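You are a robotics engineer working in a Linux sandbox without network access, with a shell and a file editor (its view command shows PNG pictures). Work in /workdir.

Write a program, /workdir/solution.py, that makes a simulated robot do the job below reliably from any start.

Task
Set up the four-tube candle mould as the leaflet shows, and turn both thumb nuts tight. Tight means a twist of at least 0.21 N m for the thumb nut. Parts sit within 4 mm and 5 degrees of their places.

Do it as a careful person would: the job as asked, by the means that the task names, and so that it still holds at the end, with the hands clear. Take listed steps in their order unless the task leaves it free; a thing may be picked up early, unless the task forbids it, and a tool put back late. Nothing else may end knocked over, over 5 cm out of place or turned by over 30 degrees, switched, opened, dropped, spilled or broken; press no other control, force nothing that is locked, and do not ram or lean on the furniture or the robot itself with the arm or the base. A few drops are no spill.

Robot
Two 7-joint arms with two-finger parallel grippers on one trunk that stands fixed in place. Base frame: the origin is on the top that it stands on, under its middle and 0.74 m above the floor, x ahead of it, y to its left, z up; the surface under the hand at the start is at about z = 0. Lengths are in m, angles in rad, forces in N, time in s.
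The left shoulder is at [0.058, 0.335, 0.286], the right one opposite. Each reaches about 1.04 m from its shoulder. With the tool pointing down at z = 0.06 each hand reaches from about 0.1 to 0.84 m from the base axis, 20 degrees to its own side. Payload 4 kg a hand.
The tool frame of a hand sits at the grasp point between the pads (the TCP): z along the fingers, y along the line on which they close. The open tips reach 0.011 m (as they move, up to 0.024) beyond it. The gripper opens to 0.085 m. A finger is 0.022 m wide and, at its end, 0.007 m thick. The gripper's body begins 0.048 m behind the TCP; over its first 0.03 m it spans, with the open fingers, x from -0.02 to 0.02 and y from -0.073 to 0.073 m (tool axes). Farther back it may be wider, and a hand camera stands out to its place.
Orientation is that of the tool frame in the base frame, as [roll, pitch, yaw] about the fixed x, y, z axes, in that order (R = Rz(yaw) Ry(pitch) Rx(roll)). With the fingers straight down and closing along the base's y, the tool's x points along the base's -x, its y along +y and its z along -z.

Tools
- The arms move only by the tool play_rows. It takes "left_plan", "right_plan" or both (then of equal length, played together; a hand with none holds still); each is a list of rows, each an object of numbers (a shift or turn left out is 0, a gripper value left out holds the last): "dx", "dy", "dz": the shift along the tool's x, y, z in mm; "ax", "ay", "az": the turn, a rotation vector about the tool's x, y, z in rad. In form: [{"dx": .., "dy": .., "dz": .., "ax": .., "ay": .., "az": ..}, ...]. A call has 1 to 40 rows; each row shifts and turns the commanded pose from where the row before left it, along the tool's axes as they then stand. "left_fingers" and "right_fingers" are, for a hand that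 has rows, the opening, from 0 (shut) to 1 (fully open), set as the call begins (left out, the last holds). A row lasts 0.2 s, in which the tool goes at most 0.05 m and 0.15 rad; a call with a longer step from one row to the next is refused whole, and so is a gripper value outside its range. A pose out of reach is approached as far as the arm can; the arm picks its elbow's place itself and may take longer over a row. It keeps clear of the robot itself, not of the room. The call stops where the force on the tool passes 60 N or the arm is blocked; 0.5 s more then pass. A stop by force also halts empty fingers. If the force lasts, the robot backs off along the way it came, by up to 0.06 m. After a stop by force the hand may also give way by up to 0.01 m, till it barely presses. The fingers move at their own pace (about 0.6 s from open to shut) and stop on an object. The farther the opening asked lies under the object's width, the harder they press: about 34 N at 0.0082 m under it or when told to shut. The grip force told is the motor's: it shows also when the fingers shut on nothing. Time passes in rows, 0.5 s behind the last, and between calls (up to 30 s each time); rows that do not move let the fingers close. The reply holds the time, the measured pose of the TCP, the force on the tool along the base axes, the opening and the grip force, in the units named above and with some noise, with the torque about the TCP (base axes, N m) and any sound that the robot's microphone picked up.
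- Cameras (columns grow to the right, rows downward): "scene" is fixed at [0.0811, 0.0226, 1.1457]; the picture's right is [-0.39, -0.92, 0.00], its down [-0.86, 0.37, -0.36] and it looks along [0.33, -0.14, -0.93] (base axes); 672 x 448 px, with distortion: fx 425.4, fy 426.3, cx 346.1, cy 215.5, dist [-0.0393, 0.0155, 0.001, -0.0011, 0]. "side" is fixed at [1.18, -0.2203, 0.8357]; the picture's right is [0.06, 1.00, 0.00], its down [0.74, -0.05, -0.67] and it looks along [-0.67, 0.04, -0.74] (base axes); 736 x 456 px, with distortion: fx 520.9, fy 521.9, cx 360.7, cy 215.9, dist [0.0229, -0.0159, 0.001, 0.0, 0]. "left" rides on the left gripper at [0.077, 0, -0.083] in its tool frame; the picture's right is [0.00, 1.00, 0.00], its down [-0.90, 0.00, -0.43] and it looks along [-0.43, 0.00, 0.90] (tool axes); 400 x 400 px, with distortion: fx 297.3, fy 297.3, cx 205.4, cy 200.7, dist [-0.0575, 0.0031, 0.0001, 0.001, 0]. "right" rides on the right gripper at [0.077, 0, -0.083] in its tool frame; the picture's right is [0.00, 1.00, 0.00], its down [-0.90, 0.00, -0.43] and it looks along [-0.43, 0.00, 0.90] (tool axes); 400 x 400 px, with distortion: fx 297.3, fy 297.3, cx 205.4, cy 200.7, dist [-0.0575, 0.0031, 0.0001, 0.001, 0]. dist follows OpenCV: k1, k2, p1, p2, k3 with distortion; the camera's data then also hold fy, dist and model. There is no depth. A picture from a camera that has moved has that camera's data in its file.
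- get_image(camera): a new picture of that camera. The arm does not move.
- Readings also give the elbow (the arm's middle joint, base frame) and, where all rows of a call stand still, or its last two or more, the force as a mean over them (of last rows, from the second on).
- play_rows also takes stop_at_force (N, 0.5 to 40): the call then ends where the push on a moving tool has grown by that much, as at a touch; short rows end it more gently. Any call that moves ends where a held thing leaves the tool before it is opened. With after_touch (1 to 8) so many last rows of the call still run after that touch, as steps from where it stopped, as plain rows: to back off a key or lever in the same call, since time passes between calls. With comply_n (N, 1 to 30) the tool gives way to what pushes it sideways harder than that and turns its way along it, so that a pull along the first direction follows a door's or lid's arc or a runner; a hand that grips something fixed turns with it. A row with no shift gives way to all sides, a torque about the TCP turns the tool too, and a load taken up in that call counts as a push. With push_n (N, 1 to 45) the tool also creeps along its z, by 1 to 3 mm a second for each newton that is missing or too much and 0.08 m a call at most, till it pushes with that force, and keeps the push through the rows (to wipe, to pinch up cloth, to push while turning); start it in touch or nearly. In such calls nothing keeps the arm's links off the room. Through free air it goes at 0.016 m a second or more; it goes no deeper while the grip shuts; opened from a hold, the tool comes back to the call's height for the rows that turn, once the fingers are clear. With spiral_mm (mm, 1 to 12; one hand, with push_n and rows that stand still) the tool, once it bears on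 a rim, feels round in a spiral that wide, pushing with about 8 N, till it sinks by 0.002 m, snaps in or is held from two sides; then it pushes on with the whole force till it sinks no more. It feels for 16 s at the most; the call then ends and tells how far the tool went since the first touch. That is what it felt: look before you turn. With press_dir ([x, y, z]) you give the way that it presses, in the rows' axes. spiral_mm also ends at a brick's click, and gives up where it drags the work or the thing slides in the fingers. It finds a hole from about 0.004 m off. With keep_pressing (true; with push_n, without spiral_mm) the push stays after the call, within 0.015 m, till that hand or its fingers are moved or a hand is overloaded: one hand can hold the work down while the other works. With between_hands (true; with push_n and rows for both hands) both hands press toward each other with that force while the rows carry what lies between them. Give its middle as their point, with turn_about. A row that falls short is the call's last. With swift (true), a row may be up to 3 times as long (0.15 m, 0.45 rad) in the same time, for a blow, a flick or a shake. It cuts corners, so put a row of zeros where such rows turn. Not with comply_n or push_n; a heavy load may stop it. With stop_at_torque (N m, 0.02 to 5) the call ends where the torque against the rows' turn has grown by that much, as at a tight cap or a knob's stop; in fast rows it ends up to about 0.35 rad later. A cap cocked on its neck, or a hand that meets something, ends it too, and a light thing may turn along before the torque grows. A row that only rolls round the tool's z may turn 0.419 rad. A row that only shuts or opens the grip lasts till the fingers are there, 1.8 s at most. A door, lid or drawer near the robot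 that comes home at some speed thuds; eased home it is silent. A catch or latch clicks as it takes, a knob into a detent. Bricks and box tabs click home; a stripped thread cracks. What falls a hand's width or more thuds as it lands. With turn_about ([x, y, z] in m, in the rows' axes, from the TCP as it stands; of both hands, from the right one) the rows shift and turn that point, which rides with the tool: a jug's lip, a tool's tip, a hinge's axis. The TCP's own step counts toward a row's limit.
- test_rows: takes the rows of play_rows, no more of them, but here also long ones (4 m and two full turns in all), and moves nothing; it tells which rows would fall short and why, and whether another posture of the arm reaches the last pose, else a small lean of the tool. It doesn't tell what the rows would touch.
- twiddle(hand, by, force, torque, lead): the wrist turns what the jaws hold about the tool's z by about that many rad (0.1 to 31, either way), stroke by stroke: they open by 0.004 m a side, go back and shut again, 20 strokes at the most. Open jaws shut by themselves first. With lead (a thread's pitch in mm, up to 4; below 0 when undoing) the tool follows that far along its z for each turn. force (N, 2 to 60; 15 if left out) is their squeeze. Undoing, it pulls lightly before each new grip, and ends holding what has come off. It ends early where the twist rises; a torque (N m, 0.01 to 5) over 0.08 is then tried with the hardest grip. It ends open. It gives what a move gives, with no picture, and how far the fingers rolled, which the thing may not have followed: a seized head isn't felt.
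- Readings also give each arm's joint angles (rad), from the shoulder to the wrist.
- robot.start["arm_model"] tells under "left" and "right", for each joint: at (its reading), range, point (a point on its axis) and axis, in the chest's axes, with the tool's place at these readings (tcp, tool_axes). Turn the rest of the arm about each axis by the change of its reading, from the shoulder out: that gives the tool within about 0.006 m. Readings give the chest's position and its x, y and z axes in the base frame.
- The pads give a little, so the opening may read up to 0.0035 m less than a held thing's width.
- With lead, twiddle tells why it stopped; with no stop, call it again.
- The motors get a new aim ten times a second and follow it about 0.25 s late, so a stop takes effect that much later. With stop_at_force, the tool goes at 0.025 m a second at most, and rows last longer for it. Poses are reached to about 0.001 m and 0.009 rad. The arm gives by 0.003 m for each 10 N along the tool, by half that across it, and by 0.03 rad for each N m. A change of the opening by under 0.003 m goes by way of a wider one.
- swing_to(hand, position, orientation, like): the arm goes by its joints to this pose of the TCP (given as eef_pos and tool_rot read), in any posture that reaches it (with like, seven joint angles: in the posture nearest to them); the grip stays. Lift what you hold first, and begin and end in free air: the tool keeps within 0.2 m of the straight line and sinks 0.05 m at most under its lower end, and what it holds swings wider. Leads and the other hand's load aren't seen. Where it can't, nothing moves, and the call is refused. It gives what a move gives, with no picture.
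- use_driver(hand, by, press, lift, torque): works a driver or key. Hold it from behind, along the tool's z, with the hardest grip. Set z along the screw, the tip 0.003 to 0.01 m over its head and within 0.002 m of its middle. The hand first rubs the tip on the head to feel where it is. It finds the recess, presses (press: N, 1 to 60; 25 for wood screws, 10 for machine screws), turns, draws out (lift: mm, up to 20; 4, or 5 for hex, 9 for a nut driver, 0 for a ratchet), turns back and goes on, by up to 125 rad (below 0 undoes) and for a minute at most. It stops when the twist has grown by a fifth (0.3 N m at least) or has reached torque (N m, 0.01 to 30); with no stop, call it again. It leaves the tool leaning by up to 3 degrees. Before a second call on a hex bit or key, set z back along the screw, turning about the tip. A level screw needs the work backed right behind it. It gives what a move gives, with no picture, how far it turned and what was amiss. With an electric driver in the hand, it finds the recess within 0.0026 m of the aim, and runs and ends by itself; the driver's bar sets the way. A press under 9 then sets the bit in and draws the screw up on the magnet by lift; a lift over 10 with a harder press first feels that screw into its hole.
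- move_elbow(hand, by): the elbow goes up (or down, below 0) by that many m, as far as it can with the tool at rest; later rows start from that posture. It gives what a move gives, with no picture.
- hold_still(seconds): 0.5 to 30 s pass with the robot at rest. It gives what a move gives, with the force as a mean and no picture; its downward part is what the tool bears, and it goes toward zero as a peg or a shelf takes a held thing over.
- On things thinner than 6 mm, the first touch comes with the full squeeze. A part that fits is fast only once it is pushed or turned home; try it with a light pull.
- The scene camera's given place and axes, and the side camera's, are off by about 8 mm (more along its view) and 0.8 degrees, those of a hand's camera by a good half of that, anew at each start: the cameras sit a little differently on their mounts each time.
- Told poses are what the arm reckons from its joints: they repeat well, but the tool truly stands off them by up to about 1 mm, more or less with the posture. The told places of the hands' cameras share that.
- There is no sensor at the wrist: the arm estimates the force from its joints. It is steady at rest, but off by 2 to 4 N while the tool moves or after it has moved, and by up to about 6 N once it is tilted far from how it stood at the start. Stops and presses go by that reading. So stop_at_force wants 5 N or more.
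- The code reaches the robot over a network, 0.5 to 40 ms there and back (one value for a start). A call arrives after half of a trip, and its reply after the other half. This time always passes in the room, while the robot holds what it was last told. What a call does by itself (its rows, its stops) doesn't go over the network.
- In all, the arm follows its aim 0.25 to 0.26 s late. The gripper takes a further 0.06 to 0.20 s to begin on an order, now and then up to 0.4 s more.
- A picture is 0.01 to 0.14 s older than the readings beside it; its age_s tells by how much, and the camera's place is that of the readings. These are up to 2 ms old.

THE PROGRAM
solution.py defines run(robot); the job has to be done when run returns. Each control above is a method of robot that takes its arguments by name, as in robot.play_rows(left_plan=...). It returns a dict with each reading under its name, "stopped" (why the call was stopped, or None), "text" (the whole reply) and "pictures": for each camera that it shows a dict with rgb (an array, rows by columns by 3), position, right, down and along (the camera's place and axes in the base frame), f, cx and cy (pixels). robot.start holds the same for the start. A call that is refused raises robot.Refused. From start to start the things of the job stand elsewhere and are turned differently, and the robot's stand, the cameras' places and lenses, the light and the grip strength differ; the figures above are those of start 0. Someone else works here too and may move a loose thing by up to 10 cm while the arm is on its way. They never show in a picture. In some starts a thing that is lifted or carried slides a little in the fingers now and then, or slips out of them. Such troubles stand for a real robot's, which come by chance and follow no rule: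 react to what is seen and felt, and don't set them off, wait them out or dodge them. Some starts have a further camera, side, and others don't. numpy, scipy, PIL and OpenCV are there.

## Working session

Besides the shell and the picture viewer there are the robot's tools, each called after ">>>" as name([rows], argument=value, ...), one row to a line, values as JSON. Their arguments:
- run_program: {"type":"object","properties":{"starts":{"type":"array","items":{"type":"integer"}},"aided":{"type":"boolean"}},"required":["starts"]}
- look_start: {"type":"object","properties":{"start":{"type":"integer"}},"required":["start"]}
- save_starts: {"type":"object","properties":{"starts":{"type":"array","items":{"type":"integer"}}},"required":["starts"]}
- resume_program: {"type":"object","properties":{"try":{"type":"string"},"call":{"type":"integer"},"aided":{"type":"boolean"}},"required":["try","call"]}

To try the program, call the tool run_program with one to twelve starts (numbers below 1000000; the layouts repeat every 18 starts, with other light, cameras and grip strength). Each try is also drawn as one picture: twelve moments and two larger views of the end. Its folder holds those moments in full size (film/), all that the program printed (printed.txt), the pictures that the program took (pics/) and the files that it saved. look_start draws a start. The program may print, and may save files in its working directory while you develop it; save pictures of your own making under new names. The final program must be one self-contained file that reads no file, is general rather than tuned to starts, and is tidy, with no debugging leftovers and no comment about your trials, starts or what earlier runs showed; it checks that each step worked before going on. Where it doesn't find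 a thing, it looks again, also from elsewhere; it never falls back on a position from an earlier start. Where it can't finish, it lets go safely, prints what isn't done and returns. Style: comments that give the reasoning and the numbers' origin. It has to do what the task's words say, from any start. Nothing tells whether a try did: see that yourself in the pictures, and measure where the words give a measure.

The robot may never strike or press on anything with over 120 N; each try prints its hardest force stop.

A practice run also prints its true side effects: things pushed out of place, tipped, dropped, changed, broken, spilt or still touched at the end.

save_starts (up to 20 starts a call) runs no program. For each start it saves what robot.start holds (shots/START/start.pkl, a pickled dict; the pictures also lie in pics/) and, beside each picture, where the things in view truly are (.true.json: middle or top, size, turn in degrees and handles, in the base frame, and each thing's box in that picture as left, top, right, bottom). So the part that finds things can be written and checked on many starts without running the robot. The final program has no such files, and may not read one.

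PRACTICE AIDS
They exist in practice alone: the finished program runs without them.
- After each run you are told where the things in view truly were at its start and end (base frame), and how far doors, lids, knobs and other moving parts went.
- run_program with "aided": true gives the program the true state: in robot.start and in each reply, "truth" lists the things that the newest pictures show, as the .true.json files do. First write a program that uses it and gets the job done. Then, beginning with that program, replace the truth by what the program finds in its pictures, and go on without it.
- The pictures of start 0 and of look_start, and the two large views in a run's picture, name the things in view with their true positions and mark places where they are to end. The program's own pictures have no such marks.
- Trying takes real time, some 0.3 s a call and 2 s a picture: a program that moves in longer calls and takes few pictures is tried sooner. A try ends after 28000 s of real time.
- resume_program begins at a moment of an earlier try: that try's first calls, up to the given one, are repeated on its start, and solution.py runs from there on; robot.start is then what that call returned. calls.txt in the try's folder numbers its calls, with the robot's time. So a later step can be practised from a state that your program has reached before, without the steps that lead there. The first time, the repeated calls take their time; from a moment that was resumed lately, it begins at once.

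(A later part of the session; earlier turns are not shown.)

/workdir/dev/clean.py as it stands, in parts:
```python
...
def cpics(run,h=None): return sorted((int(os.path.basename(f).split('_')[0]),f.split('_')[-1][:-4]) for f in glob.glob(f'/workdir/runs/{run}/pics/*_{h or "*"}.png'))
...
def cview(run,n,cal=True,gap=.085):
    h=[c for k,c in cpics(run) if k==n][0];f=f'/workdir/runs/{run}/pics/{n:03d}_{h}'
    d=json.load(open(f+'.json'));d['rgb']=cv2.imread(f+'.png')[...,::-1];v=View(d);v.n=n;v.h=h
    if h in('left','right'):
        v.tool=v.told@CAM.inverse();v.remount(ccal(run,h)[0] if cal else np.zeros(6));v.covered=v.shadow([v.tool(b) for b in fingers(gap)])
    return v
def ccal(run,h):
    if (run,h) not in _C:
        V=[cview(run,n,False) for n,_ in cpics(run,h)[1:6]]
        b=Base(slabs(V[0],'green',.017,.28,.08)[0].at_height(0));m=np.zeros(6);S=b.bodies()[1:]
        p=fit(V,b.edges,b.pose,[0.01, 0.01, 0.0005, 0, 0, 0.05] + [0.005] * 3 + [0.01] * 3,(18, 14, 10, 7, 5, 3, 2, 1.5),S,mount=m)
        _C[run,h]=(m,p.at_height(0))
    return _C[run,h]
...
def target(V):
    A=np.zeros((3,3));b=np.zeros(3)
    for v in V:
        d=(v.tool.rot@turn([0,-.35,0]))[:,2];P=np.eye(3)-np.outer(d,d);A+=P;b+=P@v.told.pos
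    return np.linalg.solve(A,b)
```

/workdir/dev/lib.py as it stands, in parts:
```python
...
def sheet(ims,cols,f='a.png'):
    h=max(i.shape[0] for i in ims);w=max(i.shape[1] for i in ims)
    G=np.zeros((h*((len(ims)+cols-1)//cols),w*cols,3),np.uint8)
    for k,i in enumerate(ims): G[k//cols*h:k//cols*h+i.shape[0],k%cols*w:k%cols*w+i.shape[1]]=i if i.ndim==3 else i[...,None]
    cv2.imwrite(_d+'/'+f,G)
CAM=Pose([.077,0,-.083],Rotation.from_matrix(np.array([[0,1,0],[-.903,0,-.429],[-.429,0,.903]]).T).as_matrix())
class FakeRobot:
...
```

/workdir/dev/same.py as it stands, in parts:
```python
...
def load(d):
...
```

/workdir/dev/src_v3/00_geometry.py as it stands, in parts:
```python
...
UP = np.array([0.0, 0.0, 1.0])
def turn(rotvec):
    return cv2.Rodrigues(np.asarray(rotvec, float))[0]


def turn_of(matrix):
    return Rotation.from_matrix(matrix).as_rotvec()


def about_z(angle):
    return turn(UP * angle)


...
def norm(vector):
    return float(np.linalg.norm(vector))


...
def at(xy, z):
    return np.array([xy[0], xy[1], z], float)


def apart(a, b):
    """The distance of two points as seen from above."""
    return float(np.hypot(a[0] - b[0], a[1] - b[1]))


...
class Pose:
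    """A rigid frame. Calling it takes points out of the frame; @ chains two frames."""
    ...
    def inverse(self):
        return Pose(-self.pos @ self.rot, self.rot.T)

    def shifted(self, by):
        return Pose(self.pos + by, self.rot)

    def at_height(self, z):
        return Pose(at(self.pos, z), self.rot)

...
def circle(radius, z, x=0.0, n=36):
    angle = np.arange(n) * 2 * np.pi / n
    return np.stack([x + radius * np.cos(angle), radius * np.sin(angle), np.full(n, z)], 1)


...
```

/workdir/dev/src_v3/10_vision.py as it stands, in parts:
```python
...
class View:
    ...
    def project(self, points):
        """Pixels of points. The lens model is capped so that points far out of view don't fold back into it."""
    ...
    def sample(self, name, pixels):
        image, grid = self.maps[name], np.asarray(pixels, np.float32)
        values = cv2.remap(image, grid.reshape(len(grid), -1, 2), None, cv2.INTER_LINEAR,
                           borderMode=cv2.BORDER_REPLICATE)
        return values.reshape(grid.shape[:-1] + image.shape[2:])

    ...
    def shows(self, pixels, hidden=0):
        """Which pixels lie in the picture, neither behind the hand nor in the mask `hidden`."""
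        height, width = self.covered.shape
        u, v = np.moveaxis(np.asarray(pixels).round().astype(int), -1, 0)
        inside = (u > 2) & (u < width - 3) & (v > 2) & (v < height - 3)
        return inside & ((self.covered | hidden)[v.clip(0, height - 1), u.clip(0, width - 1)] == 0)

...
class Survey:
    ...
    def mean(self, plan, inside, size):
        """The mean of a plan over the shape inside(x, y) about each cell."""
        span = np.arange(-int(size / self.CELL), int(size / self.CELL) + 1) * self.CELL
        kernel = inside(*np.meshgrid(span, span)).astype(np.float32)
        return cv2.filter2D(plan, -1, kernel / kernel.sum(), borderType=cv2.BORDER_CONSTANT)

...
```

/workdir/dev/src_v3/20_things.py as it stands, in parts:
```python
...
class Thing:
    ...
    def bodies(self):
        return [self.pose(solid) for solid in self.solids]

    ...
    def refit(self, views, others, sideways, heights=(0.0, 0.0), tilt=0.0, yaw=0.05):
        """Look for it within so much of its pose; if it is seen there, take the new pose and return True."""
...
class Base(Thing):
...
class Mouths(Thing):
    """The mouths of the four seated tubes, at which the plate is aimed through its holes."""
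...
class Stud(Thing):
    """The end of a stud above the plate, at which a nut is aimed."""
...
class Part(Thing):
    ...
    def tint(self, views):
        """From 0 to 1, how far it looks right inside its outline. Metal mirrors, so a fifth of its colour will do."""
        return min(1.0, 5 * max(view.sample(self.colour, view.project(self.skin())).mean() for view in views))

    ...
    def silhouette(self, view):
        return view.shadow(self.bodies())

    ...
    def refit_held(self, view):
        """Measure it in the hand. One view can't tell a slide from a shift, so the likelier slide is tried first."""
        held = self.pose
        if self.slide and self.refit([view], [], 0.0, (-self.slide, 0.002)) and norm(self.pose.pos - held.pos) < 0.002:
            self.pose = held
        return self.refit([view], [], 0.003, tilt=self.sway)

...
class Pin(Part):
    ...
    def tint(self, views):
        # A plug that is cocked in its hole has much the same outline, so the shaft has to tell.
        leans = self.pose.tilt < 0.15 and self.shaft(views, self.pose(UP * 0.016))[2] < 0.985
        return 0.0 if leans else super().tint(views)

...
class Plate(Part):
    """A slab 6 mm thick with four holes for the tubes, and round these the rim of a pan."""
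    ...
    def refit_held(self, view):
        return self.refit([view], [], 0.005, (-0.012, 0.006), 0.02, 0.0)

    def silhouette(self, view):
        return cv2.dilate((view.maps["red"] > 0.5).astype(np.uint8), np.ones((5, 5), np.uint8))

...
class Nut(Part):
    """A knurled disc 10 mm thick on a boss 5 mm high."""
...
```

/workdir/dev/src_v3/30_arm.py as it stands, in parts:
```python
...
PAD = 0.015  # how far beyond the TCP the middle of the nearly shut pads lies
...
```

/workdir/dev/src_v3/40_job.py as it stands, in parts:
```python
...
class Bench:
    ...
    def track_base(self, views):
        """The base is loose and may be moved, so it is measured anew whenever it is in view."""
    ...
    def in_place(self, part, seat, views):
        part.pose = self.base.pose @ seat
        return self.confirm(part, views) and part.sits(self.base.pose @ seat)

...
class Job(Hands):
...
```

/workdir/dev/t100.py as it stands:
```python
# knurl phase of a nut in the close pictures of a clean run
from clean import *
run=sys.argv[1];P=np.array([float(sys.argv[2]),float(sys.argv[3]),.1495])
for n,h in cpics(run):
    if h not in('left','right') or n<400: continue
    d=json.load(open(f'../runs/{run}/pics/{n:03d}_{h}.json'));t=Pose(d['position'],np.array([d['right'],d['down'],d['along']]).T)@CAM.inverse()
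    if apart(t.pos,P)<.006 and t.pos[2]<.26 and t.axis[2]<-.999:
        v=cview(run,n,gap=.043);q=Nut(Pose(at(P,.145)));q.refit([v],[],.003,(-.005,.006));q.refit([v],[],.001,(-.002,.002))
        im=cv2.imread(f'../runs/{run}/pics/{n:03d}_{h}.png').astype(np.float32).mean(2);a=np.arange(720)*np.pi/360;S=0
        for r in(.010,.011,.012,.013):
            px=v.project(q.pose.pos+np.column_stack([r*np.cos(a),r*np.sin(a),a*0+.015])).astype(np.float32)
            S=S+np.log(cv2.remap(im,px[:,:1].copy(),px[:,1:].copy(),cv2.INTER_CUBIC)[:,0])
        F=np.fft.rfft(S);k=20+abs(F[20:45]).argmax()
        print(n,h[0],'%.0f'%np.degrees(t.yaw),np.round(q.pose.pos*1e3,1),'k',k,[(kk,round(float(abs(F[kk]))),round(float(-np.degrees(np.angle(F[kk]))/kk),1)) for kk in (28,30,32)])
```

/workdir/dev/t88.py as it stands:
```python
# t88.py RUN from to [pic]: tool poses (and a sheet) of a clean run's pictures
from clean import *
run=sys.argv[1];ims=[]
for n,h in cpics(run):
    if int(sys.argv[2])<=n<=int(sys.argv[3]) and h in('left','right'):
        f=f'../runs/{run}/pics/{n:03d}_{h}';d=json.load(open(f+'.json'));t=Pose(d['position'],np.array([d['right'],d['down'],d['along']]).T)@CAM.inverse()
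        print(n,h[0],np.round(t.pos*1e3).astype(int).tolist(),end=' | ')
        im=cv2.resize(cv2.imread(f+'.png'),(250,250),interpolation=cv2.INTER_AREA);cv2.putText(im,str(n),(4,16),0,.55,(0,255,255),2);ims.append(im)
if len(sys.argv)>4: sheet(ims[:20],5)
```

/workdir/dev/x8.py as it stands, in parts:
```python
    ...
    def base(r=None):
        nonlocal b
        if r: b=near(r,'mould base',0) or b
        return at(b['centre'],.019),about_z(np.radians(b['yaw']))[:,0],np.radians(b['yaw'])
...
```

```bash
cd /workdir/dev; export OMP_NUM_THREADS=1; sed -i 's/for kk in (28,30,32)/for kk in (24,)/' t100.py; python t100.py 039_start604 .503 .1; python t100.py 039_start604 .31 -.036; python t88.py 039_start602 345 450; echo; echo; python t88.py 039_start607 400 600; echo; echo;  python t88.py 039_start600 440 760
```

```text
637 l 23 [503.1  99.5 150.6] k 24 [(24, 141, 7.3)]
652 l 23 [503.2  99.9 148.4] k 24 [(24, 150, 4.7)]
667 l 68 [502.7 100.4 145.3] k 26 [(24, 41, -2.5)]
682 l 67 [502.8 100.4 143.8] k 26 [(24, 44, 0.2)]
696 l 67 [502.7 100.5 144. ] k 26 [(24, 33, -1.7)]
773 l 45 [503.4 100.2 144.7] k 26 [(24, 23, -2.9)]
590 r 157 [309.9 -35.6 148.6] k 24 [(24, 391, -1.4)]
605 r 157 [309.7 -35.7 146.4] k 24 [(24, 477, -3.2)]
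620 r 158 [309.4 -35.6 144. ] k 24 [(24, 535, -7.4)]
713 r 157 [311.  -35.6 142.5] k 23 [(24, 129, 2.8)]
727 r 158 [310.7 -35.9 142.4] k 23 [(24, 151, 2.2)]
742 r 157 [310.  -35.4 143.9] k 23 [(24, 118, 1.3)]
756 r 158 [310.8 -35.7 142.1] k 23 [(24, 141, 0.1)]
346 r [189, 193, 301] | 349 r [468, 130, 300] | 352 r [468, 131, 277] | 359 r [421, 116, 346] | 361 r [525, 104, 358] | 363 r [530, -1, 346] | 367 r [326, 173, 219] | 369 r [326, 172, 65] | 376 r [325, 172, 218] | 378 r [548, 44, 219] | 381 r [547, 46, 188] | 384 r [327, 172, 219] | 392 r [236, 170, 346] | 394 r [338, 192, 357] | 396 r [377, 96, 345] | 398 r [463, 82, 346] | 400 r [566, 60, 357] | 402 r [561, -45, 346] | 405 r [464, 81, 346] | 407 r [567, 58, 358] | 409 r [561, -47, 346] | 411 r [337, -5, 348] | 413 r [491, 16, 335] | 415 r [437, -130, 348] | 419 r [327, 172, 219] | 422 r [326, 172, 65] | 429 r [326, 171, 219] | 431 r [547, 45, 220] | 434 r [547, 46, 189] | 438 r [547, 45, 163] | 445 r [463, 82, 346] | 447 r [566, 59, 357] | 450 r [561, -45, 346] | 

403 r [124, 45, 62] | 409 r [120, 42, 59] | 414 r [124, 46, 62] | 419 r [123, 45, 221] | 421 r [123, 45, 51] | 428 r [124, 45, 222] | 432 r [524, -101, 221] | 435 r [526, -103, 198] | 442 r [420, -3, 346] | 444 r [548, -15, 353] | 446 r [507, -138, 345] | 452 r [274, 400, 72] | 458 r [281, 400, 71] | 465 r [271, 402, 73] | 470 r [273, 399, 221] | 472 r [273, 398, 60] | 479 r [273, 396, 222] | 489 r [446, 115, 222] | 493 r [444, 116, 199] | 497 r [445, 116, 200] | 519 r [445, 117, 198] | 524 r [543, -364, 222] | 533 r [537, -289, 348] | 535 r [630, -377, 345] | 537 r [523, -449, 349] | 539 r [396, 43, 346] | 541 r [525, 44, 353] | 543 r [495, -82, 345] | 545 r [394, 44, 346] | 547 r [523, 45, 353] | 549 r [494, -81, 346] | 553 r [543, -371, 66] | 559 r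 [544, -371, 67] | 564 r [544, -371, 68] | 568 r [539, -371, 219] | 570 r [540, -371, 48] | 578 r [540, -371, 221] | 580 r [437, 120, 220] | 583 r [438, 119, 197] | 590 r [371, 90, 345] | 592 r [499, 105, 354] | 594 r [483, -23, 346] | 596 r [419, -3, 346] | 598 r [547, -15, 353] | 600 r [505, -137, 346] | 

440 l [440, -87, 354] | 442 l [313, -65, 347] | 447 r [240, 156, 219] | 449 r [240, 156, 67] | 456 r [240, 156, 219] | 458 r [439, 0, 219] | 461 r [438, -1, 190] | 466 r [437, -1, 166] | 473 r [352, 30, 347] | 475 r [506, 58, 346] | 477 r [458, -91, 346] | 480 r [352, 31, 346] | 482 r [508, 58, 347] | 484 r [458, -90, 346] | 487 r [353, 31, 347] | 489 r [507, 59, 346] | 491 r [458, -89, 347] | 493 r [391, 74, 347] | 495 r [520, 83, 354] | 497 r [498, -45, 346] | 499 r [341, 10, 349] | 501 r [494, 33, 336] | 503 r [443, -113, 349] | 505 r [347, 24, 347] | 507 r [501, 52, 347] | 509 r [451, -97, 347] | 512 r [359, 38, 346] | 514 r [488, 44, 354] | 516 r [465, -83, 347] | 518 r [371, 52, 347] | 520 r [501, 59, 354] | 522 r [477, -68, 347] | 524 r [359, 32, 350] | 526 r [489, 37, 347] | 528 r [464, -90, 349] | 531 r [438, -1, 219] | 533 r [438, -1, 187] | 541 r [241, 157, 219] | 549 r [150, 143, 346] | 551 r [261, 209, 354] | 553 r [300, 86, 346] | 555 r [353, 30, 346] | 557 r [506, 58, 346] | 559 r [458, -90, 347] | 562 r [352, 31, 346] | 564 r [506, 59, 347] | 566 r [458, -89, 347] | 569 r [242, 156, 219] | 571 r [241, 157, 69] | 578 r [240, 156, 219] | 580 r [437, -1, 219] | 583 r [437, -2, 195] | 590 r [352, 30, 347] | 592 r [506, 58, 347] | 594 r [457, -91, 346] | 599 r [354, 126, 60] | 604 r [354, 126, 60] | 609 r [353, 127, 60] | 613 r [347, 130, 221] | 615 r [346, 130, 52] | 623 r [346, 130, 222] | 625 r [366, -84, 223] | 628 r [366, -85, 199] | 635 r [340, 9, 349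] | 637 r [494, 33, 336] | 639 r [443, -114, 349] | 643 r [263, -3, 61] | 648 r [257, 0, 62] | 653 r [258, -1, 62] | 659 r [206, 57, 348] | 661 r [343, 125, 323] | 663 r [343, -28, 348] | 665 r [353, 31, 347] | 667 r [507, 58, 346] | 669 r [458, -90, 346] | 674 r [277, -56, 68] | 681 r [269, -60, 66] | 687 r [277, -64, 62] | 692 r [279, -58, 221] | 694 r [280, -58, 51] | 706 r [254, 30, 345] | 708 r [378, 55, 322] | 710 r [378, -72, 345] | 713 r [353, 31, 347] | 715 r [507, 58, 346] | 717 r [457, -90, 346] | 722 r [272, -58, 62] | 727 r [278, -57, 222] | 729 r [278, -58, 51] | 736 r [278, -59, 222] | 740 r [513, 95, 223] | 743 r [512, 96, 199] | 750 r [391, 75, 346] | 752 r [519, 82, 354] | 755 r [498, -45, 346] | 757 r [340, 10, 350] | 759 r [494, 34, 336] | 
```

```bash
cd /workdir/dev; export OMP_NUM_THREADS=1; cat > t101.py <<'E'
# t101.py run:n,n,n ... : sheet of chosen pictures
from clean import *
ims=[]
for a in sys.argv[1:]:
    r,N=a.split(':');run='039_start'+r if '_' not in r else r
    for n in map(int,N.split(',')):
        h=dict(cpics(run))[n];im=cv2.resize(cv2.imread(f'../runs/{run}/pics/{n:03d}_{h}.png'),(300,300),interpolation=cv2.INTER_AREA);cv2.putText(im,f'{r}/{n}',(4,16),0,.55,(0,255,255),2);ims.append(im)
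sheet(ims,5)
E
python t101.py 600:461,466,473,475,477,643,653,659,694,706 602:378,381,431,434,438 607:479,489,493,497,519
```

```text
(no output)
```

View /workdir/dev/a.png

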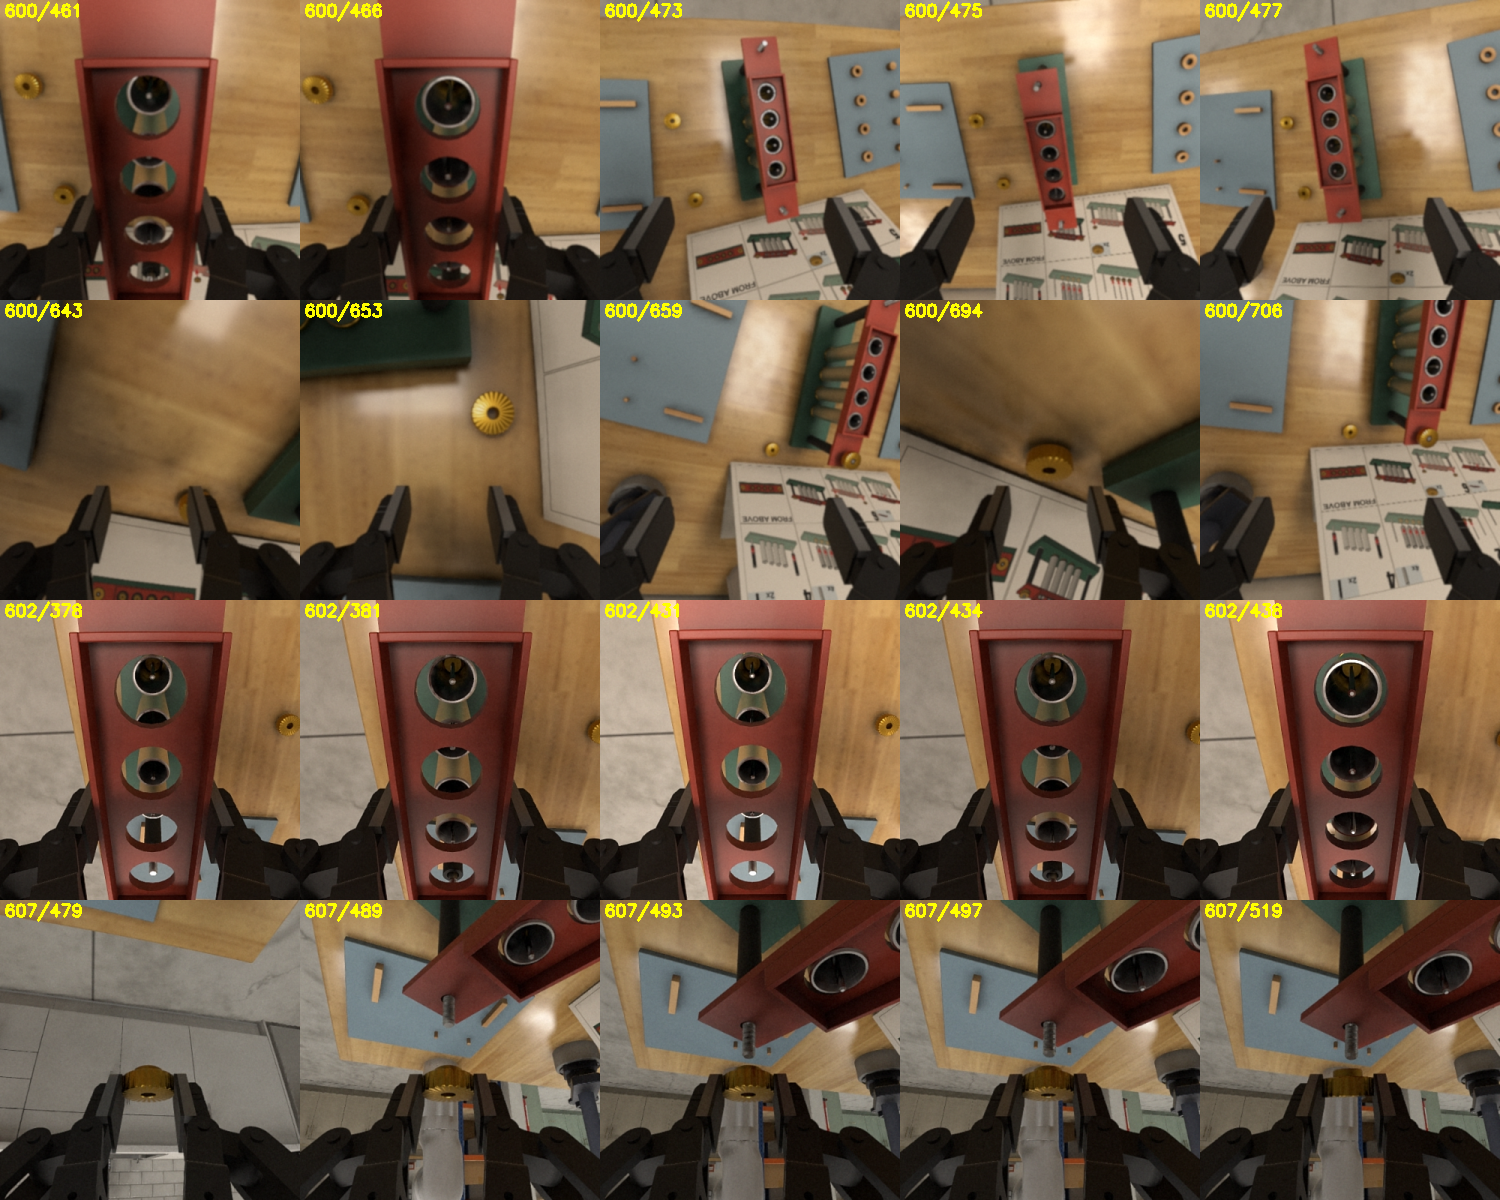

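```bash
cd /workdir/dev; export OMP_NUM_THREADS=1; sed -n 395,437p src/20_things.py; cat > t102.py <<'E'
# plate inspections in clean runs
from clean import *
import importlib
def triples(run,lo):
    L=[]
    for n,h in cpics(run):
        if h in('left','right') and n>=lo:
            d=json.load(open(f'../runs/{run}/pics/{n:03d}_{h}.json'));v=type('V',(),{})();v.told=Pose(d['position'],np.array([d['right'],d['down'],d['along']]).T);v.tool=v.told@CAM.inverse();v.n=n;L.append(v)
    k=0
    while k+2<len(L):
        V=L[k:k+3]
        try: p=target(V)
        except Exception: k+=1;continue
        if abs(p[2]-.02)<.012 and all(.42<norm(v.told.pos-p)<.5 for v in V) and max(norm(np.cross(p-v.told.pos,(v.tool.rot@turn([0,-.35,0]))[:,2])) for v in V)<.008: yield p,[v.n for v in V];k+=3
        else: k+=1
for s in sys.argv[1:]:
    run='039_start'+s if '_' not in s else s
    for p,N in triples(run,300):
        h=dict(cpics(run))[N[0]];B=ccal(run,h)[1]
        if apart(p,B.pos)>.004: continue
        j=Job(FakeRobot());V=[cview(run,n) for n in N];j.base=Base(B)
        if V[0].sample('red',V[0].project(B([[.1,0,.142],[-.1,0,.142]]))).mean()<.4: continue
        j.space.doubt=lambda *a:0
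        for K in (Pin,Tube,Spacer):
            for st in K.seats: q=K(B@st);q.seat=st;j.parts.append(q)
        tb=j.track_base(V);q=Plate(B);ok=j.in_place(q,Plate.seats[0],V);rel=(j.base.pose@Plate.seats[0]).inverse()@q.pose
        print(s,N[0],h[0],tb,ok,'base moved',np.round((j.base.pose.pos-B.pos)[:2]*1e3,1),'rel',np.round(rel.pos*1e3,1),np.round(np.degrees(turn_of(rel.rot)),1),'score %.2f tint %.2f'%(q.score,q.tint(V)),'ends',np.round(rel([[.118,0,0],[-.118,0,0]])[:,2]*1e3,1))
E
(python t102.py 600 601 602 603 604 > o0.txt 2>&1 & python t102.py 605 606 607 608 609 610 611 > o1.txt 2>&1; wait); cat o0.txt o1.txt
```

```text
    def tint(self, views):
        # Only the pan's end walls tell the top from the underside: they score 0.9, a plain face 0.35.
        for z, side in ((0.0, -1), (0.018, 1)):
            walls = self.walls(self.facing(views, side, 0.5), z)
            if walls and (np.median(walls) > 0.62) != (side > 0):
                return 0.0
        return 1.0

    def settle(self):
        roll = np.arctan2(*self.pose.rot[2, 1:])
        if abs(roll) < 0.17:  # narrow as it is, a roll of up to 10 degrees may be only an error of the fit
            self.pose = self.pose @ Pose(np.zeros(3), turn([-roll, 0, 0]))
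        super().settle()

    def sits(self, seat):
        """The higher end tells: seated, it seems 1 to 4 mm too high; hanging on a stud or a tube, 7 mm."""
        rise = self.pose([[x, 0, 0] for x in STUDS])[:, 2].max() - seat.pos[2]
        return apart(self.pose.pos, seat.pos) < 0.0035 and abs(rise) < 0.0056 and self.pose.tilt < 0.07

    def excludes(self, other):
        return isinstance(other, Plate)

    def refit_held(self, view):
        return self.refit([view], [], 0.005, (-0.012, 0.006), 0.02, 0.0)

    def silhouette(self, view):
        return cv2.dilate((view.maps["red"] > 0.5).astype(np.uint8), np.ones((5, 5), np.uint8))

    def jaws(self, grip):
        return super().jaws(grip) if abs(grip.rot[1, 1]) > 0.7 else (0.0084, 0.028)

    def ways(self):
        """Across its width; with no room beside it, by the web between two holes; on edge, by that edge."""
        spots = ([0, 0, 0], [0, -0.021, 0.009], [0, 0, 0.005], [0, 0.021, 0.009])
        for face, spin, lean, x in product(range(4), range(4), self.leans, (0.0, 0.038, -0.038)):
            rot = self.pose.rot @ turn([face * np.pi / 2, 0, 0]) @ attitude(spin * np.pi / 2, lean)
            if rot[2, 2] < -0.7 and not (spin % 2 and (face % 2 or abs(lean) > 0.1)):
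                yield self.pose, rot, np.add(spots[face], [x, 0, 0]), 5 * abs(lean) + 100 * abs(x) + 6 * (spin % 2)

    def second_grips(self, grip):
        return [Pose([x, 0, PAD], attitude(spin)) for x, spin in product((0.0, 0.015, -0.015), self.spins())]

    @classmethod
600 473 r True False base moved [ 0.2 -0.2] rel [-0.5 -0.5  3.6] [-0.   1.5  0. ] score 0.95 tint 1.00 ends [0.6 6.6]
600 480 r True False base moved [ 0.2 -0.3] rel [-0.4 -0.4  3.7] [-0.   1.5  0. ] score 0.95 tint 1.00 ends [0.7 6.7]
600 487 r True False base moved [ 0.1 -0.2] rel [-0.4 -0.4  3.7] [-0.   1.5  0. ] score 0.95 tint 1.00 ends [0.7 6.8]
600 590 r True True base moved [ 0.  -0.4] rel [-0.4 -0.1  0.8] [-0.   0.1  0. ] score 0.94 tint 1.00 ends [0.5 1. ]
600 665 r True True base moved [ 0.1 -0.4] rel [-0.5 -0.   1.6] [ 0.   0.4 -0. ] score 0.89 tint 1.00 ends [0.7 2.4]
600 713 r True True base moved [ 0.2 -0.2] rel [-0.5  0.   1.4] [ 0.   0.4 -0. ] score 0.90 tint 1.00 ends [0.7 2.2]
601 433 r False True base moved [0. 0.] rel [ 0.6 -0.3  0.8] [-0.  -0.1 -0.1] score 0.90 tint 1.00 ends [0.9 0.7]
602 445 r False True base moved [0. 0.] rel [ 0.6 -0.4  0.5] [ 0.   0.1 -0. ] score 0.96 tint 1.00 ends [0.3 0.7]
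603 400 r False True base moved [0. 0.] rel [-0.2 -0.6  0.5] [ 0.  0. -0.] score 0.89 tint 1.00 ends [0.5 0.6]
604 493 r True True base moved [-0.1  0.1] rel [-0.8 -0.3  1.1] [-0.   0.1  0.2] score 0.93 tint 1.00 ends [1.  1.3]
605 389 r True True base moved [ 0.1 -0. ] rel [ 0.5 -0.2  1.3] [ 0.   0.1 -0. ] score 0.96 tint 1.00 ends [1.1 1.5]
606 394 r True True base moved [0.4 0.3] rel [-0.7 -0.4  0.9] [-0.  -0.2 -0.1] score 0.96 tint 1.00 ends [1.3 0.5]
607 394 r False True base moved [0. 0.] rel [ 0.5 -0.7  0.5] [-0.  -0.2 -0.1] score 0.95 tint 1.00 ends [0.8 0.1]
607 539 r False True base moved [0. 0.] rel [ 0.3 -0.8  0.8] [-0.  -0.  -0.1] score 0.91 tint 1.00 ends [0.9 0.7]
607 545 r False True base moved [0. 0.] rel [ 0.4 -0.8  1.1] [ 0.   0.  -0.1] score 0.91 tint 1.00 ends [1.  1.2]
608 392 l True True base moved [0.6 0.4] rel [-0.6  0.4 -0.3] [ 0.  -0.1  0.3] score 0.96 tint 1.00 ends [-0.1 -0.5]
609 393 l True True base moved [ 0.  -0.3] rel [ 0.  -0.6  1.9] [ 0.  -0.   0.1] score 0.96 tint 1.00 ends [2.  1.8]
610 389 r True True base moved [-0.  -0.1] rel [ 0.4 -0.4  1.1] [-0.  -0.1 -0.1] score 0.95 tint 1.00 ends [1.2 0.9]
611 387 r True True base moved [0.2 0.2] rel [-0.1 -0.6  1.5] [-0.   0.1  0.3] score 0.96 tint 1.00 ends [1.2 1.8]
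```

```bash
cd /workdir/dev; export OMP_NUM_THREADS=1; cat > t103.py <<'E'
# score of the row of tubes in the aiming pictures of clean runs
from clean import *
runs=sorted(os.path.basename(r) for a in('026','037','039') for r in glob.glob(f'../runs/{a}_*') if os.path.isdir(r+'/pics'))
for run in runs[int(sys.argv[1])::2]:
    out=[]
    for n,h in cpics(run):
        if h not in('left','right') or n<300: continue
        d=json.load(open(f'../runs/{run}/pics/{n:03d}_{h}.json'));t=Pose(d['position'],np.array([d['right'],d['down'],d['along']]).T)@CAM.inverse()
        if not(.15<t.pos[2]<.23): continue
        im=cv2.imread(f'../runs/{run}/pics/{n:03d}_{h}.png')[5:40,170:230].reshape(-1,3).mean(0)
        if im[2]<1.6*im[1]: continue
        B=ccal(run,h)[1]
        if apart(t.pos,B.pos)>.012: continue
        v=cview(run,n,gap=.052);G=Pose(at(t.pos,t.pos[2]-.019),about_z(B.yaw));q=Plate(G);seen=q.refit_held(v)
        v.covered|=q.silhouette(v);m=Mouths(B);ok=m.refit([v],[],.006,yaw=0.)
        out.append('%d:%s%.2f'%(t.pos[2]*1e3,'' if seen else '?',m.score))
    print(run,*out,flush=True)
E
(python t103.py 0 > o0.txt 2>&1 & python t103.py 1 > o1.txt 2>&1; wait); sort o0.txt o1.txt
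```

```text
026_start400
026_start401 219:0.70 191:0.91
026_start402 218:0.76 189:0.84 164:0.41
026_start403 219:0.74 191:0.92
026_start404
026_start405
026_start406 218:0.74 189:0.92
026_start407 219:0.85 188:0.73 165:0.77
026_start408 220:0.75 190:0.82
026_start409 188:0.82
026_start410 218:0.73 189:0.82 187:0.81
026_start411
037_start500 218:0.83 191:0.83
037_start501 219:0.95 189:0.89 219:?0.57
037_start502
037_start503 219:0.87 190:0.80
037_start504 219:0.77 193:0.70
037_start505 218:0.96 190:0.92
037_start506 219:0.74 190:0.71
037_start507
037_start508 219:0.51 190:0.80
037_start509 218:0.64 190:0.91
037_start510
037_start513 175:0.84
039_start600 219:0.79 190:0.90 166:0.84 219:?0.55 186:0.57 219:0.74 195:0.92
039_start601 220:0.74 191:0.62
039_start602 188:0.47
039_start603 219:0.69 191:0.93
039_start604 219:0.85 189:0.65
039_start605 218:0.81 189:0.92
039_start606 219:0.70 189:0.81
039_start607 218:0.56 189:0.67
039_start608
039_start609
039_start610
039_start611 220:0.86 190:0.91
```

```bash
cd /workdir/dev; export OMP_NUM_THREADS=1; sed -i 's/im\[2\]<1.6\*im\[1\]/im[2]<1.2*im[1] or im[0]<.75*im[1]/' t103.py; (python t103.py 0 > o0.txt 2>&1 & python t103.py 1 > o1.txt 2>&1; wait); sort o0.txt o1.txt; sed -n 1,235p src/10_vision.py
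```

```text
026_start400 218:0.77 189:0.65 165:0.87
026_start401 219:0.70 191:0.91
026_start402 218:0.76 189:0.84 164:0.41
026_start403 219:0.74 191:0.92
026_start404 219:0.92 189:0.60
026_start405
026_start406 218:0.74 189:0.92
026_start407 219:0.85 188:0.73 165:0.77
026_start408 220:0.75 190:0.82
026_start409 219:0.73 190:0.79 188:0.82
026_start410 218:0.73 189:0.82 187:0.81
026_start411 218:0.67 189:0.86
037_start500 218:0.83 191:0.83
037_start501 219:0.95 189:0.89 219:?0.57 187:?0.67 219:0.72 193:0.78
037_start502 220:0.70 192:0.88 191:0.91
037_start503 219:0.87 190:0.80
037_start504 219:0.77 193:0.70
037_start505 218:0.96 190:0.92
037_start506 219:0.74 190:0.71
037_start507
037_start508 219:0.51 190:0.80
037_start509 218:0.64 190:0.91
037_start510
037_start513 218:0.78 191:0.89 175:0.84 166:0.82 219:?0.74 190:?0.74 219:0.76 189:0.77
039_start600 219:0.79 190:0.90 166:0.84 219:?0.55 186:0.57 219:0.74 195:0.92
039_start601 220:0.74 191:0.62
039_start602 219:0.80 188:0.54 219:0.74 188:0.47 162:0.68
039_start603 219:0.69 191:0.93
039_start604 219:0.85 189:0.65
039_start605 218:0.81 189:0.92
039_start606 219:0.70 189:0.81
039_start607 218:0.56 189:0.67
039_start608 218:0.52 187:0.72
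039_start609 218:0.77 189:0.86
039_start610 219:0.86 190:0.81
039_start611 220:0.86 190:0.91


# ---------------------------------------------------------------------------------------------------- pictures

WOOD = np.array([172, 135, 87], np.float32)  # the table top's colour, to which every picture is balanced
GAMMA = 1.5  # undoes the camera's tone curve, so that a blurred edge lies half way up its slope
BLEED = 0.5  # px by which blur may make all outlines of a thing look wider or narrower


def balanced(rgb):
    """The picture with less grain, and with brightness and colour cast evened out by the wood that it shows."""
    rgb = cv2.GaussianBlur(np.asarray(rgb, np.float32), (0, 0), 0.6) + 6  # the offset steadies ratios in the dark
    pixels = rgb[::3, ::3].reshape(-1, 3)
    red, green, blue = np.log(pixels / WOOD).T
    # Wood is what comes within a camera's cast (15 %) and exposure (a factor of 1.8) of its colour.
    wood = pixels[(abs(red - green) < 0.14) & (abs(blue - green) < 0.15) & (abs(green) < 0.6)]
    return rgb * WOOD / np.median(wood, 0) if len(wood) > 0.03 * len(pixels) else rgb


def colour_maps(rgb):
    """Named maps of a balanced picture: one for each material, and one for each kind of edge."""
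    red, green, blue = np.moveaxis(rgb, 2, 0)
    # Colour ratios don't change with shade. Wood lies at r, b = 0.24, -0.44, bare metal at 0.04, -0.04. Each term
    # is a straight border between two materials in that plane, scaled to rise from 0 to 1 across their gap.
    r, b = np.log(red / green), np.log(blue / green)
    materials = {
        "green": np.minimum(-r - 0.55 * b, 0.1 - r) / 0.2 - 0.3,
        "red": (r + 0.55 * b) / 0.4 - 0.1,
        "blue": np.minimum(b + 0.14, 0.04 - r) / 0.12,
        "brass": np.min([-b - 1.6 * r, -2 * b - 0.5, 4 * r], 0) / 0.24 - 0.35,
        "wood": np.min([r - 0.08, 0.5 - r, -0.2 - b, 0.75 + b], 0) / 0.1,
        "grey": np.min([r + 0.06, 0.24 - r, 0.32 + b, (green - 85) / 400], 0) / 0.07,
        "black": (100 - rgb.max(2)) / 35,
    }
    maps = {name: np.clip(share, 0, 1) for name, share in materials.items()}
    # The edge maps fall by about 1 from inside a thing to outside. Most are linear in the light, which is what blur
    # mixes. "redder" is nil for wood (172 / 135 = 1.27) however it is shaded. "thinner" shows what is narrower
    # than 4 px, and "faint" is the least step that is more than grain.
    light = (rgb / 135) ** GAMMA * (135 / GAMMA)
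    red, green, blue = np.moveaxis(light, 2, 0)
    redder = (red - 1.27 ** GAMMA * green) / 40
    broad = cv2.medianBlur(rgb.clip(0, 255).astype(np.uint8), 9)
    maps.update(greener=(0.8 ** GAMMA * green - red) / 40, redder=redder, unred=-redder,
                unyellow=(1.2 * blue - green) / 40, brassier=-b - 1.6 * r,
                greyer=-4 * np.clip(np.hypot(r - 0.04, b + 0.04), 0.06, 0.3), hue=4 * np.dstack([r, b]),
                lighter=green / 50, darker=-green / 50, any=light / 80,
                thinner=np.linalg.norm(rgb - broad, axis=2) / 20, faint=0.02 + green / 1000)
    return maps


class View:
    """One picture with its camera."""

    def __init__(self, picture):
        self.lens = np.array([[picture["f"], 0, picture["cx"]],
                              [0, picture.get("fy", picture["f"]), picture["cy"]], [0, 0, 1.0]])
        self.dist = np.array(picture.get("dist", np.zeros(5)), float)
        axes = np.array([picture["right"], picture["down"], picture["along"]]).T
        self.told = self.camera = Pose(picture["position"], Rotation.from_matrix(axes).as_matrix())
        self.tool = None  # the tool's pose, for a hand camera
        self.rgb = balanced(picture["rgb"])
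        self.maps = colour_maps(self.rgb)
        self.covered = np.zeros(self.rgb.shape[:2], np.uint8)  # what the hand itself hides

    def remount(self, mount):
        """Correct the camera's told pose by a shift and a turn in its own axes."""
        self.camera = self.told @ Pose(mount[:3], turn(mount[3:]))

    def project(self, points):
        """Pixels of points. The lens model is capped so that points far out of view don't fold back into it."""
        local = (np.asarray(points) - self.camera.pos) @ self.camera.rot
        depth = np.maximum(local[..., 2], 1e-3)
        x, y = local[..., 0] / depth, local[..., 1] / depth
        k1, k2, p1, p2, k3 = self.dist
        rr = np.minimum(x * x + y * y, 1.5)
        gain = 1 + rr * (k1 + rr * (k2 + rr * k3)) + 2 * np.clip(p1 * y + p2 * x, -0.01, 0.01)
        return np.stack([x * gain + p2 * rr, y * gain + p1 * rr], -1) * np.diag(self.lens)[:2] + self.lens[:2, 2]

    def on_level(self, pixels, z):
        """Where the rays of the pixels reach the height z."""
        flat = cv2.undistortPoints(np.asarray(pixels, float).reshape(-1, 1, 2), self.lens, self.dist)[:, 0]
        rays = unit(np.column_stack([flat, np.ones(len(flat))]) @ self.camera.rot.T)
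        return self.camera.pos + rays * (z - self.camera.pos[2]) / np.minimum(rays[:, 2:], -0.05)

    def sample(self, name, pixels):
        image, grid = self.maps[name], np.asarray(pixels, np.float32)
        values = cv2.remap(image, grid.reshape(len(grid), -1, 2), None, cv2.INTER_LINEAR,
                           borderMode=cv2.BORDER_REPLICATE)
        return values.reshape(grid.shape[:-1] + image.shape[2:])

    def shadow(self, solids):
        """The pixels that convex solids take up, with a margin of 2 px for blur."""
        mask = np.zeros_like(self.covered)
        for solid in solids:
            hull = cv2.convexHull(np.clip(self.project(solid), -8000, 8000).round().astype(np.int32))
            cv2.fillConvexPoly(mask, hull, 1)
        return cv2.dilate(mask, np.ones((5, 5), np.uint8))

    def shows(self, pixels, hidden=0):
        """Which pixels lie in the picture, neither behind the hand nor in the mask `hidden`."""
        height, width = self.covered.shape
        u, v = np.moveaxis(np.asarray(pixels).round().astype(int), -1, 0)
        inside = (u > 2) & (u < width - 3) & (v > 2) & (v < height - 3)
        return inside & ((self.covered | hidden)[v.clip(0, height - 1), u.clip(0, width - 1)] == 0)

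    def outline(self, pose, solid):
        """The points of a convex solid, in its own frame, that make its silhouette: one every 3 px."""
        pixels = self.project(pose(solid)).astype(np.float32)
        hull = cv2.convexHull(pixels, clockwise=True, returnPoints=False)[:, 0]
        hull = np.append(hull, hull[0])
        way = np.append(0, np.cumsum(np.linalg.norm(np.diff(pixels[hull], axis=0), axis=1)))
        marks = np.linspace(0, way[-1], int(np.clip(way[-1] / 3, 24, 200)), endpoint=False)
        return np.stack([np.interp(marks, way, coordinate) for coordinate in solid[hull].T], 1)

    def outlines(self, pose, solids):
        """The silhouette of several solids together: the pieces of each outline that lie outside all the others."""
        loops = [self.outline(pose, solid) for solid in solids]
        flats = [self.project(pose(loop)).astype(np.float32) for loop in loops]
        for loop, flat in zip(loops, flats):
            depths = [[cv2.pointPolygonTest(other, pixel, True) for pixel in flat.tolist()]
                      for other in flats if other is not flat]
            yield from stretches(loop, np.max(depths, 0) < -0.5)

    def match(self, pose, edge, name, reach, hidden):
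        """Find the steepest fall of a map within `reach` px across each point of an edge.

        Returns a function that tells for any pose by how many px the edge's points miss these falls.
        """
        pixels = self.project(pose(edge))
        along = unit(np.gradient(pixels, axis=0))
        outward = np.stack([-along[:, 1], along[:, 0]], 1)
        steps = np.arange(-reach - 1.5, reach + 1.6, 0.25)
        profile = self.sample(name, pixels[:, None] + outward[:, None] * steps[:, None])
        fall, steps = profile[:, :-8] - profile[:, 8:], steps[4:-4]  # over 2 px, the width of the blur
        if fall.ndim == 3:
            fall = np.linalg.norm(fall, axis=2)
        rows, best = np.arange(len(edge)), fall[:, 2:-2].argmax(1) + 2
        before, peak, after = fall[rows, best - 2], fall[rows, best], fall[rows, best + 2]
        vertex = 0.25 * (before - after) / np.minimum(before + after - 2 * peak, -1e-6)  # of a parabola
        offset = steps[best] + np.clip(vertex, -0.5, 0.5)
        good = (hidden is None or self.shows(pixels, hidden)) & (peak > self.sample("faint", pixels))
        found = (pixels + outward * offset[:, None])[good]
        return lambda pose: ((self.project(pose(edge[good])) - found) * outward[good]).sum(1)

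    def agreement(self, points, name, shifts, hidden):
        """For each shift of an edge: the sum of its points' scores, and how many of them are in sight.

        A point scores 1 where the map falls across the edge and not along it, whatever the contrast.
        """
        along = unit(np.gradient(self.project(points), axis=0))
        outward = along[:, ::-1] * [-1, 1]
        pixels = self.project(points + shifts[:, None])
        across, beside = [self.sample(name, pixels - way) - self.sample(name, pixels + way) for way in (outward, along)]
        if across.ndim == 3:
            across, beside = np.linalg.norm(across, axis=2), np.linalg.norm(beside, axis=2)
        score = (across * abs(across) - beside ** 2) / (across ** 2 + beside ** 2 + self.sample("faint", pixels) ** 2)
        shown = self.shows(pixels, hidden)
        return np.array([(np.maximum(score, -0.3) * shown).sum(1), shown.sum(1)])

    def patches(self, name, z):
        """Length, width, area and pose of each patch of a material, taken to lie at the height z."""
        mask = ((self.maps[name] > 0.5) & (self.covered == 0)).astype(np.uint8)
        mask = cv2.morphologyEx(mask, cv2.MORPH_CLOSE, np.ones((3, 3), np.uint8))
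        for contour in cv2.findContours(mask, cv2.RETR_EXTERNAL, cv2.CHAIN_APPROX_NONE)[0]:
            if len(contour) >= 10:
                flat = self.on_level(contour, z)[:, :2].astype(np.float32)
                middle, (length, width), angle = cv2.minAreaRect(flat)
                if length < width:
                    length, width, angle = width, length, angle + 90
                yield length, width, cv2.contourArea(flat), Pose(at(middle, z), about_z(np.radians(angle)))


def solve(residuals, x, slack, scale):
    """Least squares that discounts misses beyond twice `scale` and expects each unknown within its `slack` of 0."""
    for _ in range(2):
        now = residuals(x)
        jacobian = np.stack([(residuals(x + step) - now) * 1e3 for step in np.diag(slack) * 1e-3], 1)
        change = np.zeros(len(x))
        for _ in range(5):
            weight = 1 / (scale ** 2 + (now + jacobian @ change) ** 2 / 4)
            normal = jacobian.T @ (jacobian * weight[:, None]) + np.eye(len(x))
            change = -np.linalg.solve(normal, jacobian.T @ (weight * now) + x / slack)
        x = x + change * slack
    return x


def fit(views, edges, pose, slack, reaches, solids, pivot=0.0, shift=0.0, mount=None):
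    """Move a thing's pose till its edges lie on those in the views, searching ever less far (`reaches`, in px).

    The unknowns are a shift, a turn and the bleed. `solids` are what may hide the thing. Given `mount`, the hand
    camera's mount is fitted into it as well; the pads of the open fingers then serve as a near target.
    """
    slack = np.maximum([*slack, BLEED if mount is None else 0.1], 1e-7)
    x = np.zeros(len(slack))
    x[:3] = shift
    masks = [view.shadow(solids) for view in views]

    def residuals(x):
        if mount is not None:
            mount[:] = x[6:12]
            for view in views:
                view.remount(mount)
        moved = pose.nudged(x, pivot)
        return np.concatenate([misses(moved) for misses in matches] + [misses(tool) for tool, misses in pads]) + x[-1]

    for reach in reaches:
        now = pose.nudged(x, pivot)
        matches = [view.match(now, edge, name, reach, hidden)
                   for view, hidden in zip(views, masks) for edge, name in edges(view, now)]
        pads = [(view.tool, view.match(view.tool, edge, "darker", 2 * reach - 1.5, None))
                for view in views for edge in PAD_EDGES if mount is not None]
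        x = solve(residuals, x, slack, max(0.3, reach / 5))  # a sharp edge is placed to about 0.3 px
        residuals(x)  # leaves the mount at its solution
    return pose.nudged(x, pivot)


def support(views, edges, pose, solids, shifts=np.zeros((1, 3))):
    """How well the views bear out a thing at each shift of a pose, from 0 to 1.

    The worst view or kind of edge counts as much as all together, since a chance match holds in only some. One
    with few points in sight (against 6) is drawn toward the whole.
    """
    sums = {}
    for view in views:
        hidden = view.shadow(solids)
        for edge, name in edges(view, pose):
            agreement = view.agreement(pose(edge), name, shifts, hidden)
            for key in (None, view, name):
                sums[key] = sums.get(key, 0) + agreement
    total, count = sums.pop(None)
    whole = np.maximum(total, 0) / np.maximum(count, 8)
    scores = np.array([(np.maximum(total, 0) + 6 * whole) / (count + 6) for total, count in sums.values()])
    return np.sqrt(scores.min(0) * scores.mean(0))
```

```bash
cd /workdir/dev; export OMP_NUM_THREADS=1; cat > t104.py <<'E'
# score of a row of tubes that is not there: plate held over its rack, or the row expected 12-25 mm off
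from clean import *
runs=sorted(os.path.basename(r) for a in('026','037','039') for r in glob.glob(f'../runs/{a}_*') if os.path.isdir(r+'/pics'))
A=[];O=[];rng=np.random.default_rng(0)
for run in runs[int(sys.argv[1])::2]:
    for n,h in cpics(run):
        if h not in('left','right') or n<300: continue
        d=json.load(open(f'../runs/{run}/pics/{n:03d}_{h}.json'));t=Pose(d['position'],np.array([d['right'],d['down'],d['along']]).T)@CAM.inverse()
        if not(.18<t.pos[2]<.23): continue
        im=cv2.imread(f'../runs/{run}/pics/{n:03d}_{h}.png')[5:40,170:230].reshape(-1,3).mean(0)
        if im[2]<1.2*im[1] or im[0]<.75*im[1]: continue
        B=ccal(run,h)[1];v=cview(run,n,gap=.052);v.covered|=Plate(B).silhouette(v)
        def sc(P):
            m=Mouths(P)
            if v.shows(v.project(np.vstack(m.bodies()))).mean()>.4: m.refit([v],[],.006,yaw=0.);return [m.score]
            return []
        if apart(t.pos,B.pos)>.1: A+=sc(Pose(at(t.pos,0),about_z(t.yaw)))
        elif apart(t.pos,B.pos)<.012:
            for k in range(4): O+=sc(B.shifted(about_z(rng.uniform(0,6.3))[:,0]*rng.uniform(.014,.025)))
print('absent',len(A),np.percentile(A,[50,90,100]),'off',len(O),np.percentile(O,[50,90,97,100]))
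E
(python t104.py 0 > o0.txt 2>&1 & python t104.py 1 > o1.txt 2>&1; wait); cat o0.txt o1.txt
cat > t105.py <<'E'
# score of the stud in the aiming pictures of clean runs
from clean import *
runs=sorted(os.path.basename(r) for a in('026','037','039') for r in glob.glob(f'../runs/{a}_*') if os.path.isdir(r+'/pics'))
for run in runs[int(sys.argv[1])::2]:
    out=[];first=min([int(l.split()[0]) for l in open(f'../runs/{run}/calls.txt') if 'twiddle' in l],default=0)
    for n,h in cpics(run):
        if h not in('left','right') or n<350 or n>first+40: continue
        d=json.load(open(f'../runs/{run}/pics/{n:03d}_{h}.json'));t=Pose(d['position'],np.array([d['right'],d['down'],d['along']]).T)@CAM.inverse()
        if not(.19<t.pos[2]<.228): continue
        B=ccal(run,h)[1];c=t(UP*PAD)
        for st in Nut.seats:
            P=(B@st).at_height(0)
            if apart(c,P.pos)>.006: continue
            v=cview(run,n,gap=.03)
            if v.sample('red',v.project(P(circle(.015,.142)))).mean()<.2 or v.sample('brass',v.project(c+circle(.009,0))).mean()<.3: continue
            q=Nut(Pose(c-UP*.01));seen=q.refit_held(v);v.covered|=q.silhouette(v);m=Stud(P);s=v.shows(v.project(np.vstack(m.bodies()))).mean()
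            if s>.4: m.refit([v],[],.006,yaw=0.);out.append('%d:%s%.2f'%(t.pos[2]*1e3,'' if seen else '?',m.score))
    print(run,*out,flush=True)
E
(python t105.py 0 > o0.txt 2>&1 & python t105.py 1 > o1.txt 2>&1; wait); sort o0.txt o1.txt
```

```text
absent 48 [0.   0.13 0.29] off 44 [0.   0.04 0.06 0.12]
absent 56 [0.   0.23 0.42] off 45 [0.   0.06 0.12 0.17]
026_start400 219:0.86
026_start401 220:0.83 220:0.93
026_start402 221:0.67 198:0.64 220:0.88 197:0.91
026_start403 221:0.89 198:0.89
026_start404 224:0.87 199:0.83 198:0.82
026_start405
026_start406 220:0.74 197:0.82
026_start407 223:0.72 199:0.81 197:0.86
026_start408 219:0.87 221:0.82 198:0.84
026_start409 220:0.89 198:0.92
026_start410 222:0.90 199:0.80 221:0.87
026_start411 219:0.88 222:0.79 199:0.80
037_start500 219:0.85 221:0.83 198:0.85
037_start501 221:0.89 198:0.93
037_start502 222:0.76 199:0.90 196:0.90 222:0.82 199:0.78
037_start503 222:0.72 199:0.84 220:0.94 197:0.93
037_start504 222:0.79 199:0.85 219:0.80
037_start505 221:0.80 197:0.88 221:?0.85 198:?0.78
037_start506 219:0.82 222:0.88 198:0.47
037_start507
037_start508 220:0.89 220:0.87 197:0.89
037_start509 221:0.94 198:0.87 222:0.89 198:0.89
037_start510
037_start513 221:0.92 197:0.91 219:0.90
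039_start600 222:0.55 199:0.76 223:0.77 199:0.82
039_start601 221:0.86 198:0.85 221:0.84 198:0.84
039_start602 221:0.87 198:0.84 221:0.80 199:0.76
039_start603 221:0.90 197:0.88 222:0.88 199:0.81
039_start604
039_start605 222:0.79 199:0.89 223:0.73 199:0.62
039_start606 221:0.80 197:0.77 221:?0.77 198:?0.65
039_start607 221:0.90 197:0.79 198:0.85 197:?0.86 219:0.90
039_start608 220:0.89 221:0.84 198:0.90
039_start609 219:0.89
039_start610 221:0.78 198:0.77 221:?0.73 198:0.80
039_start611 222:0.86 199:0.92
```

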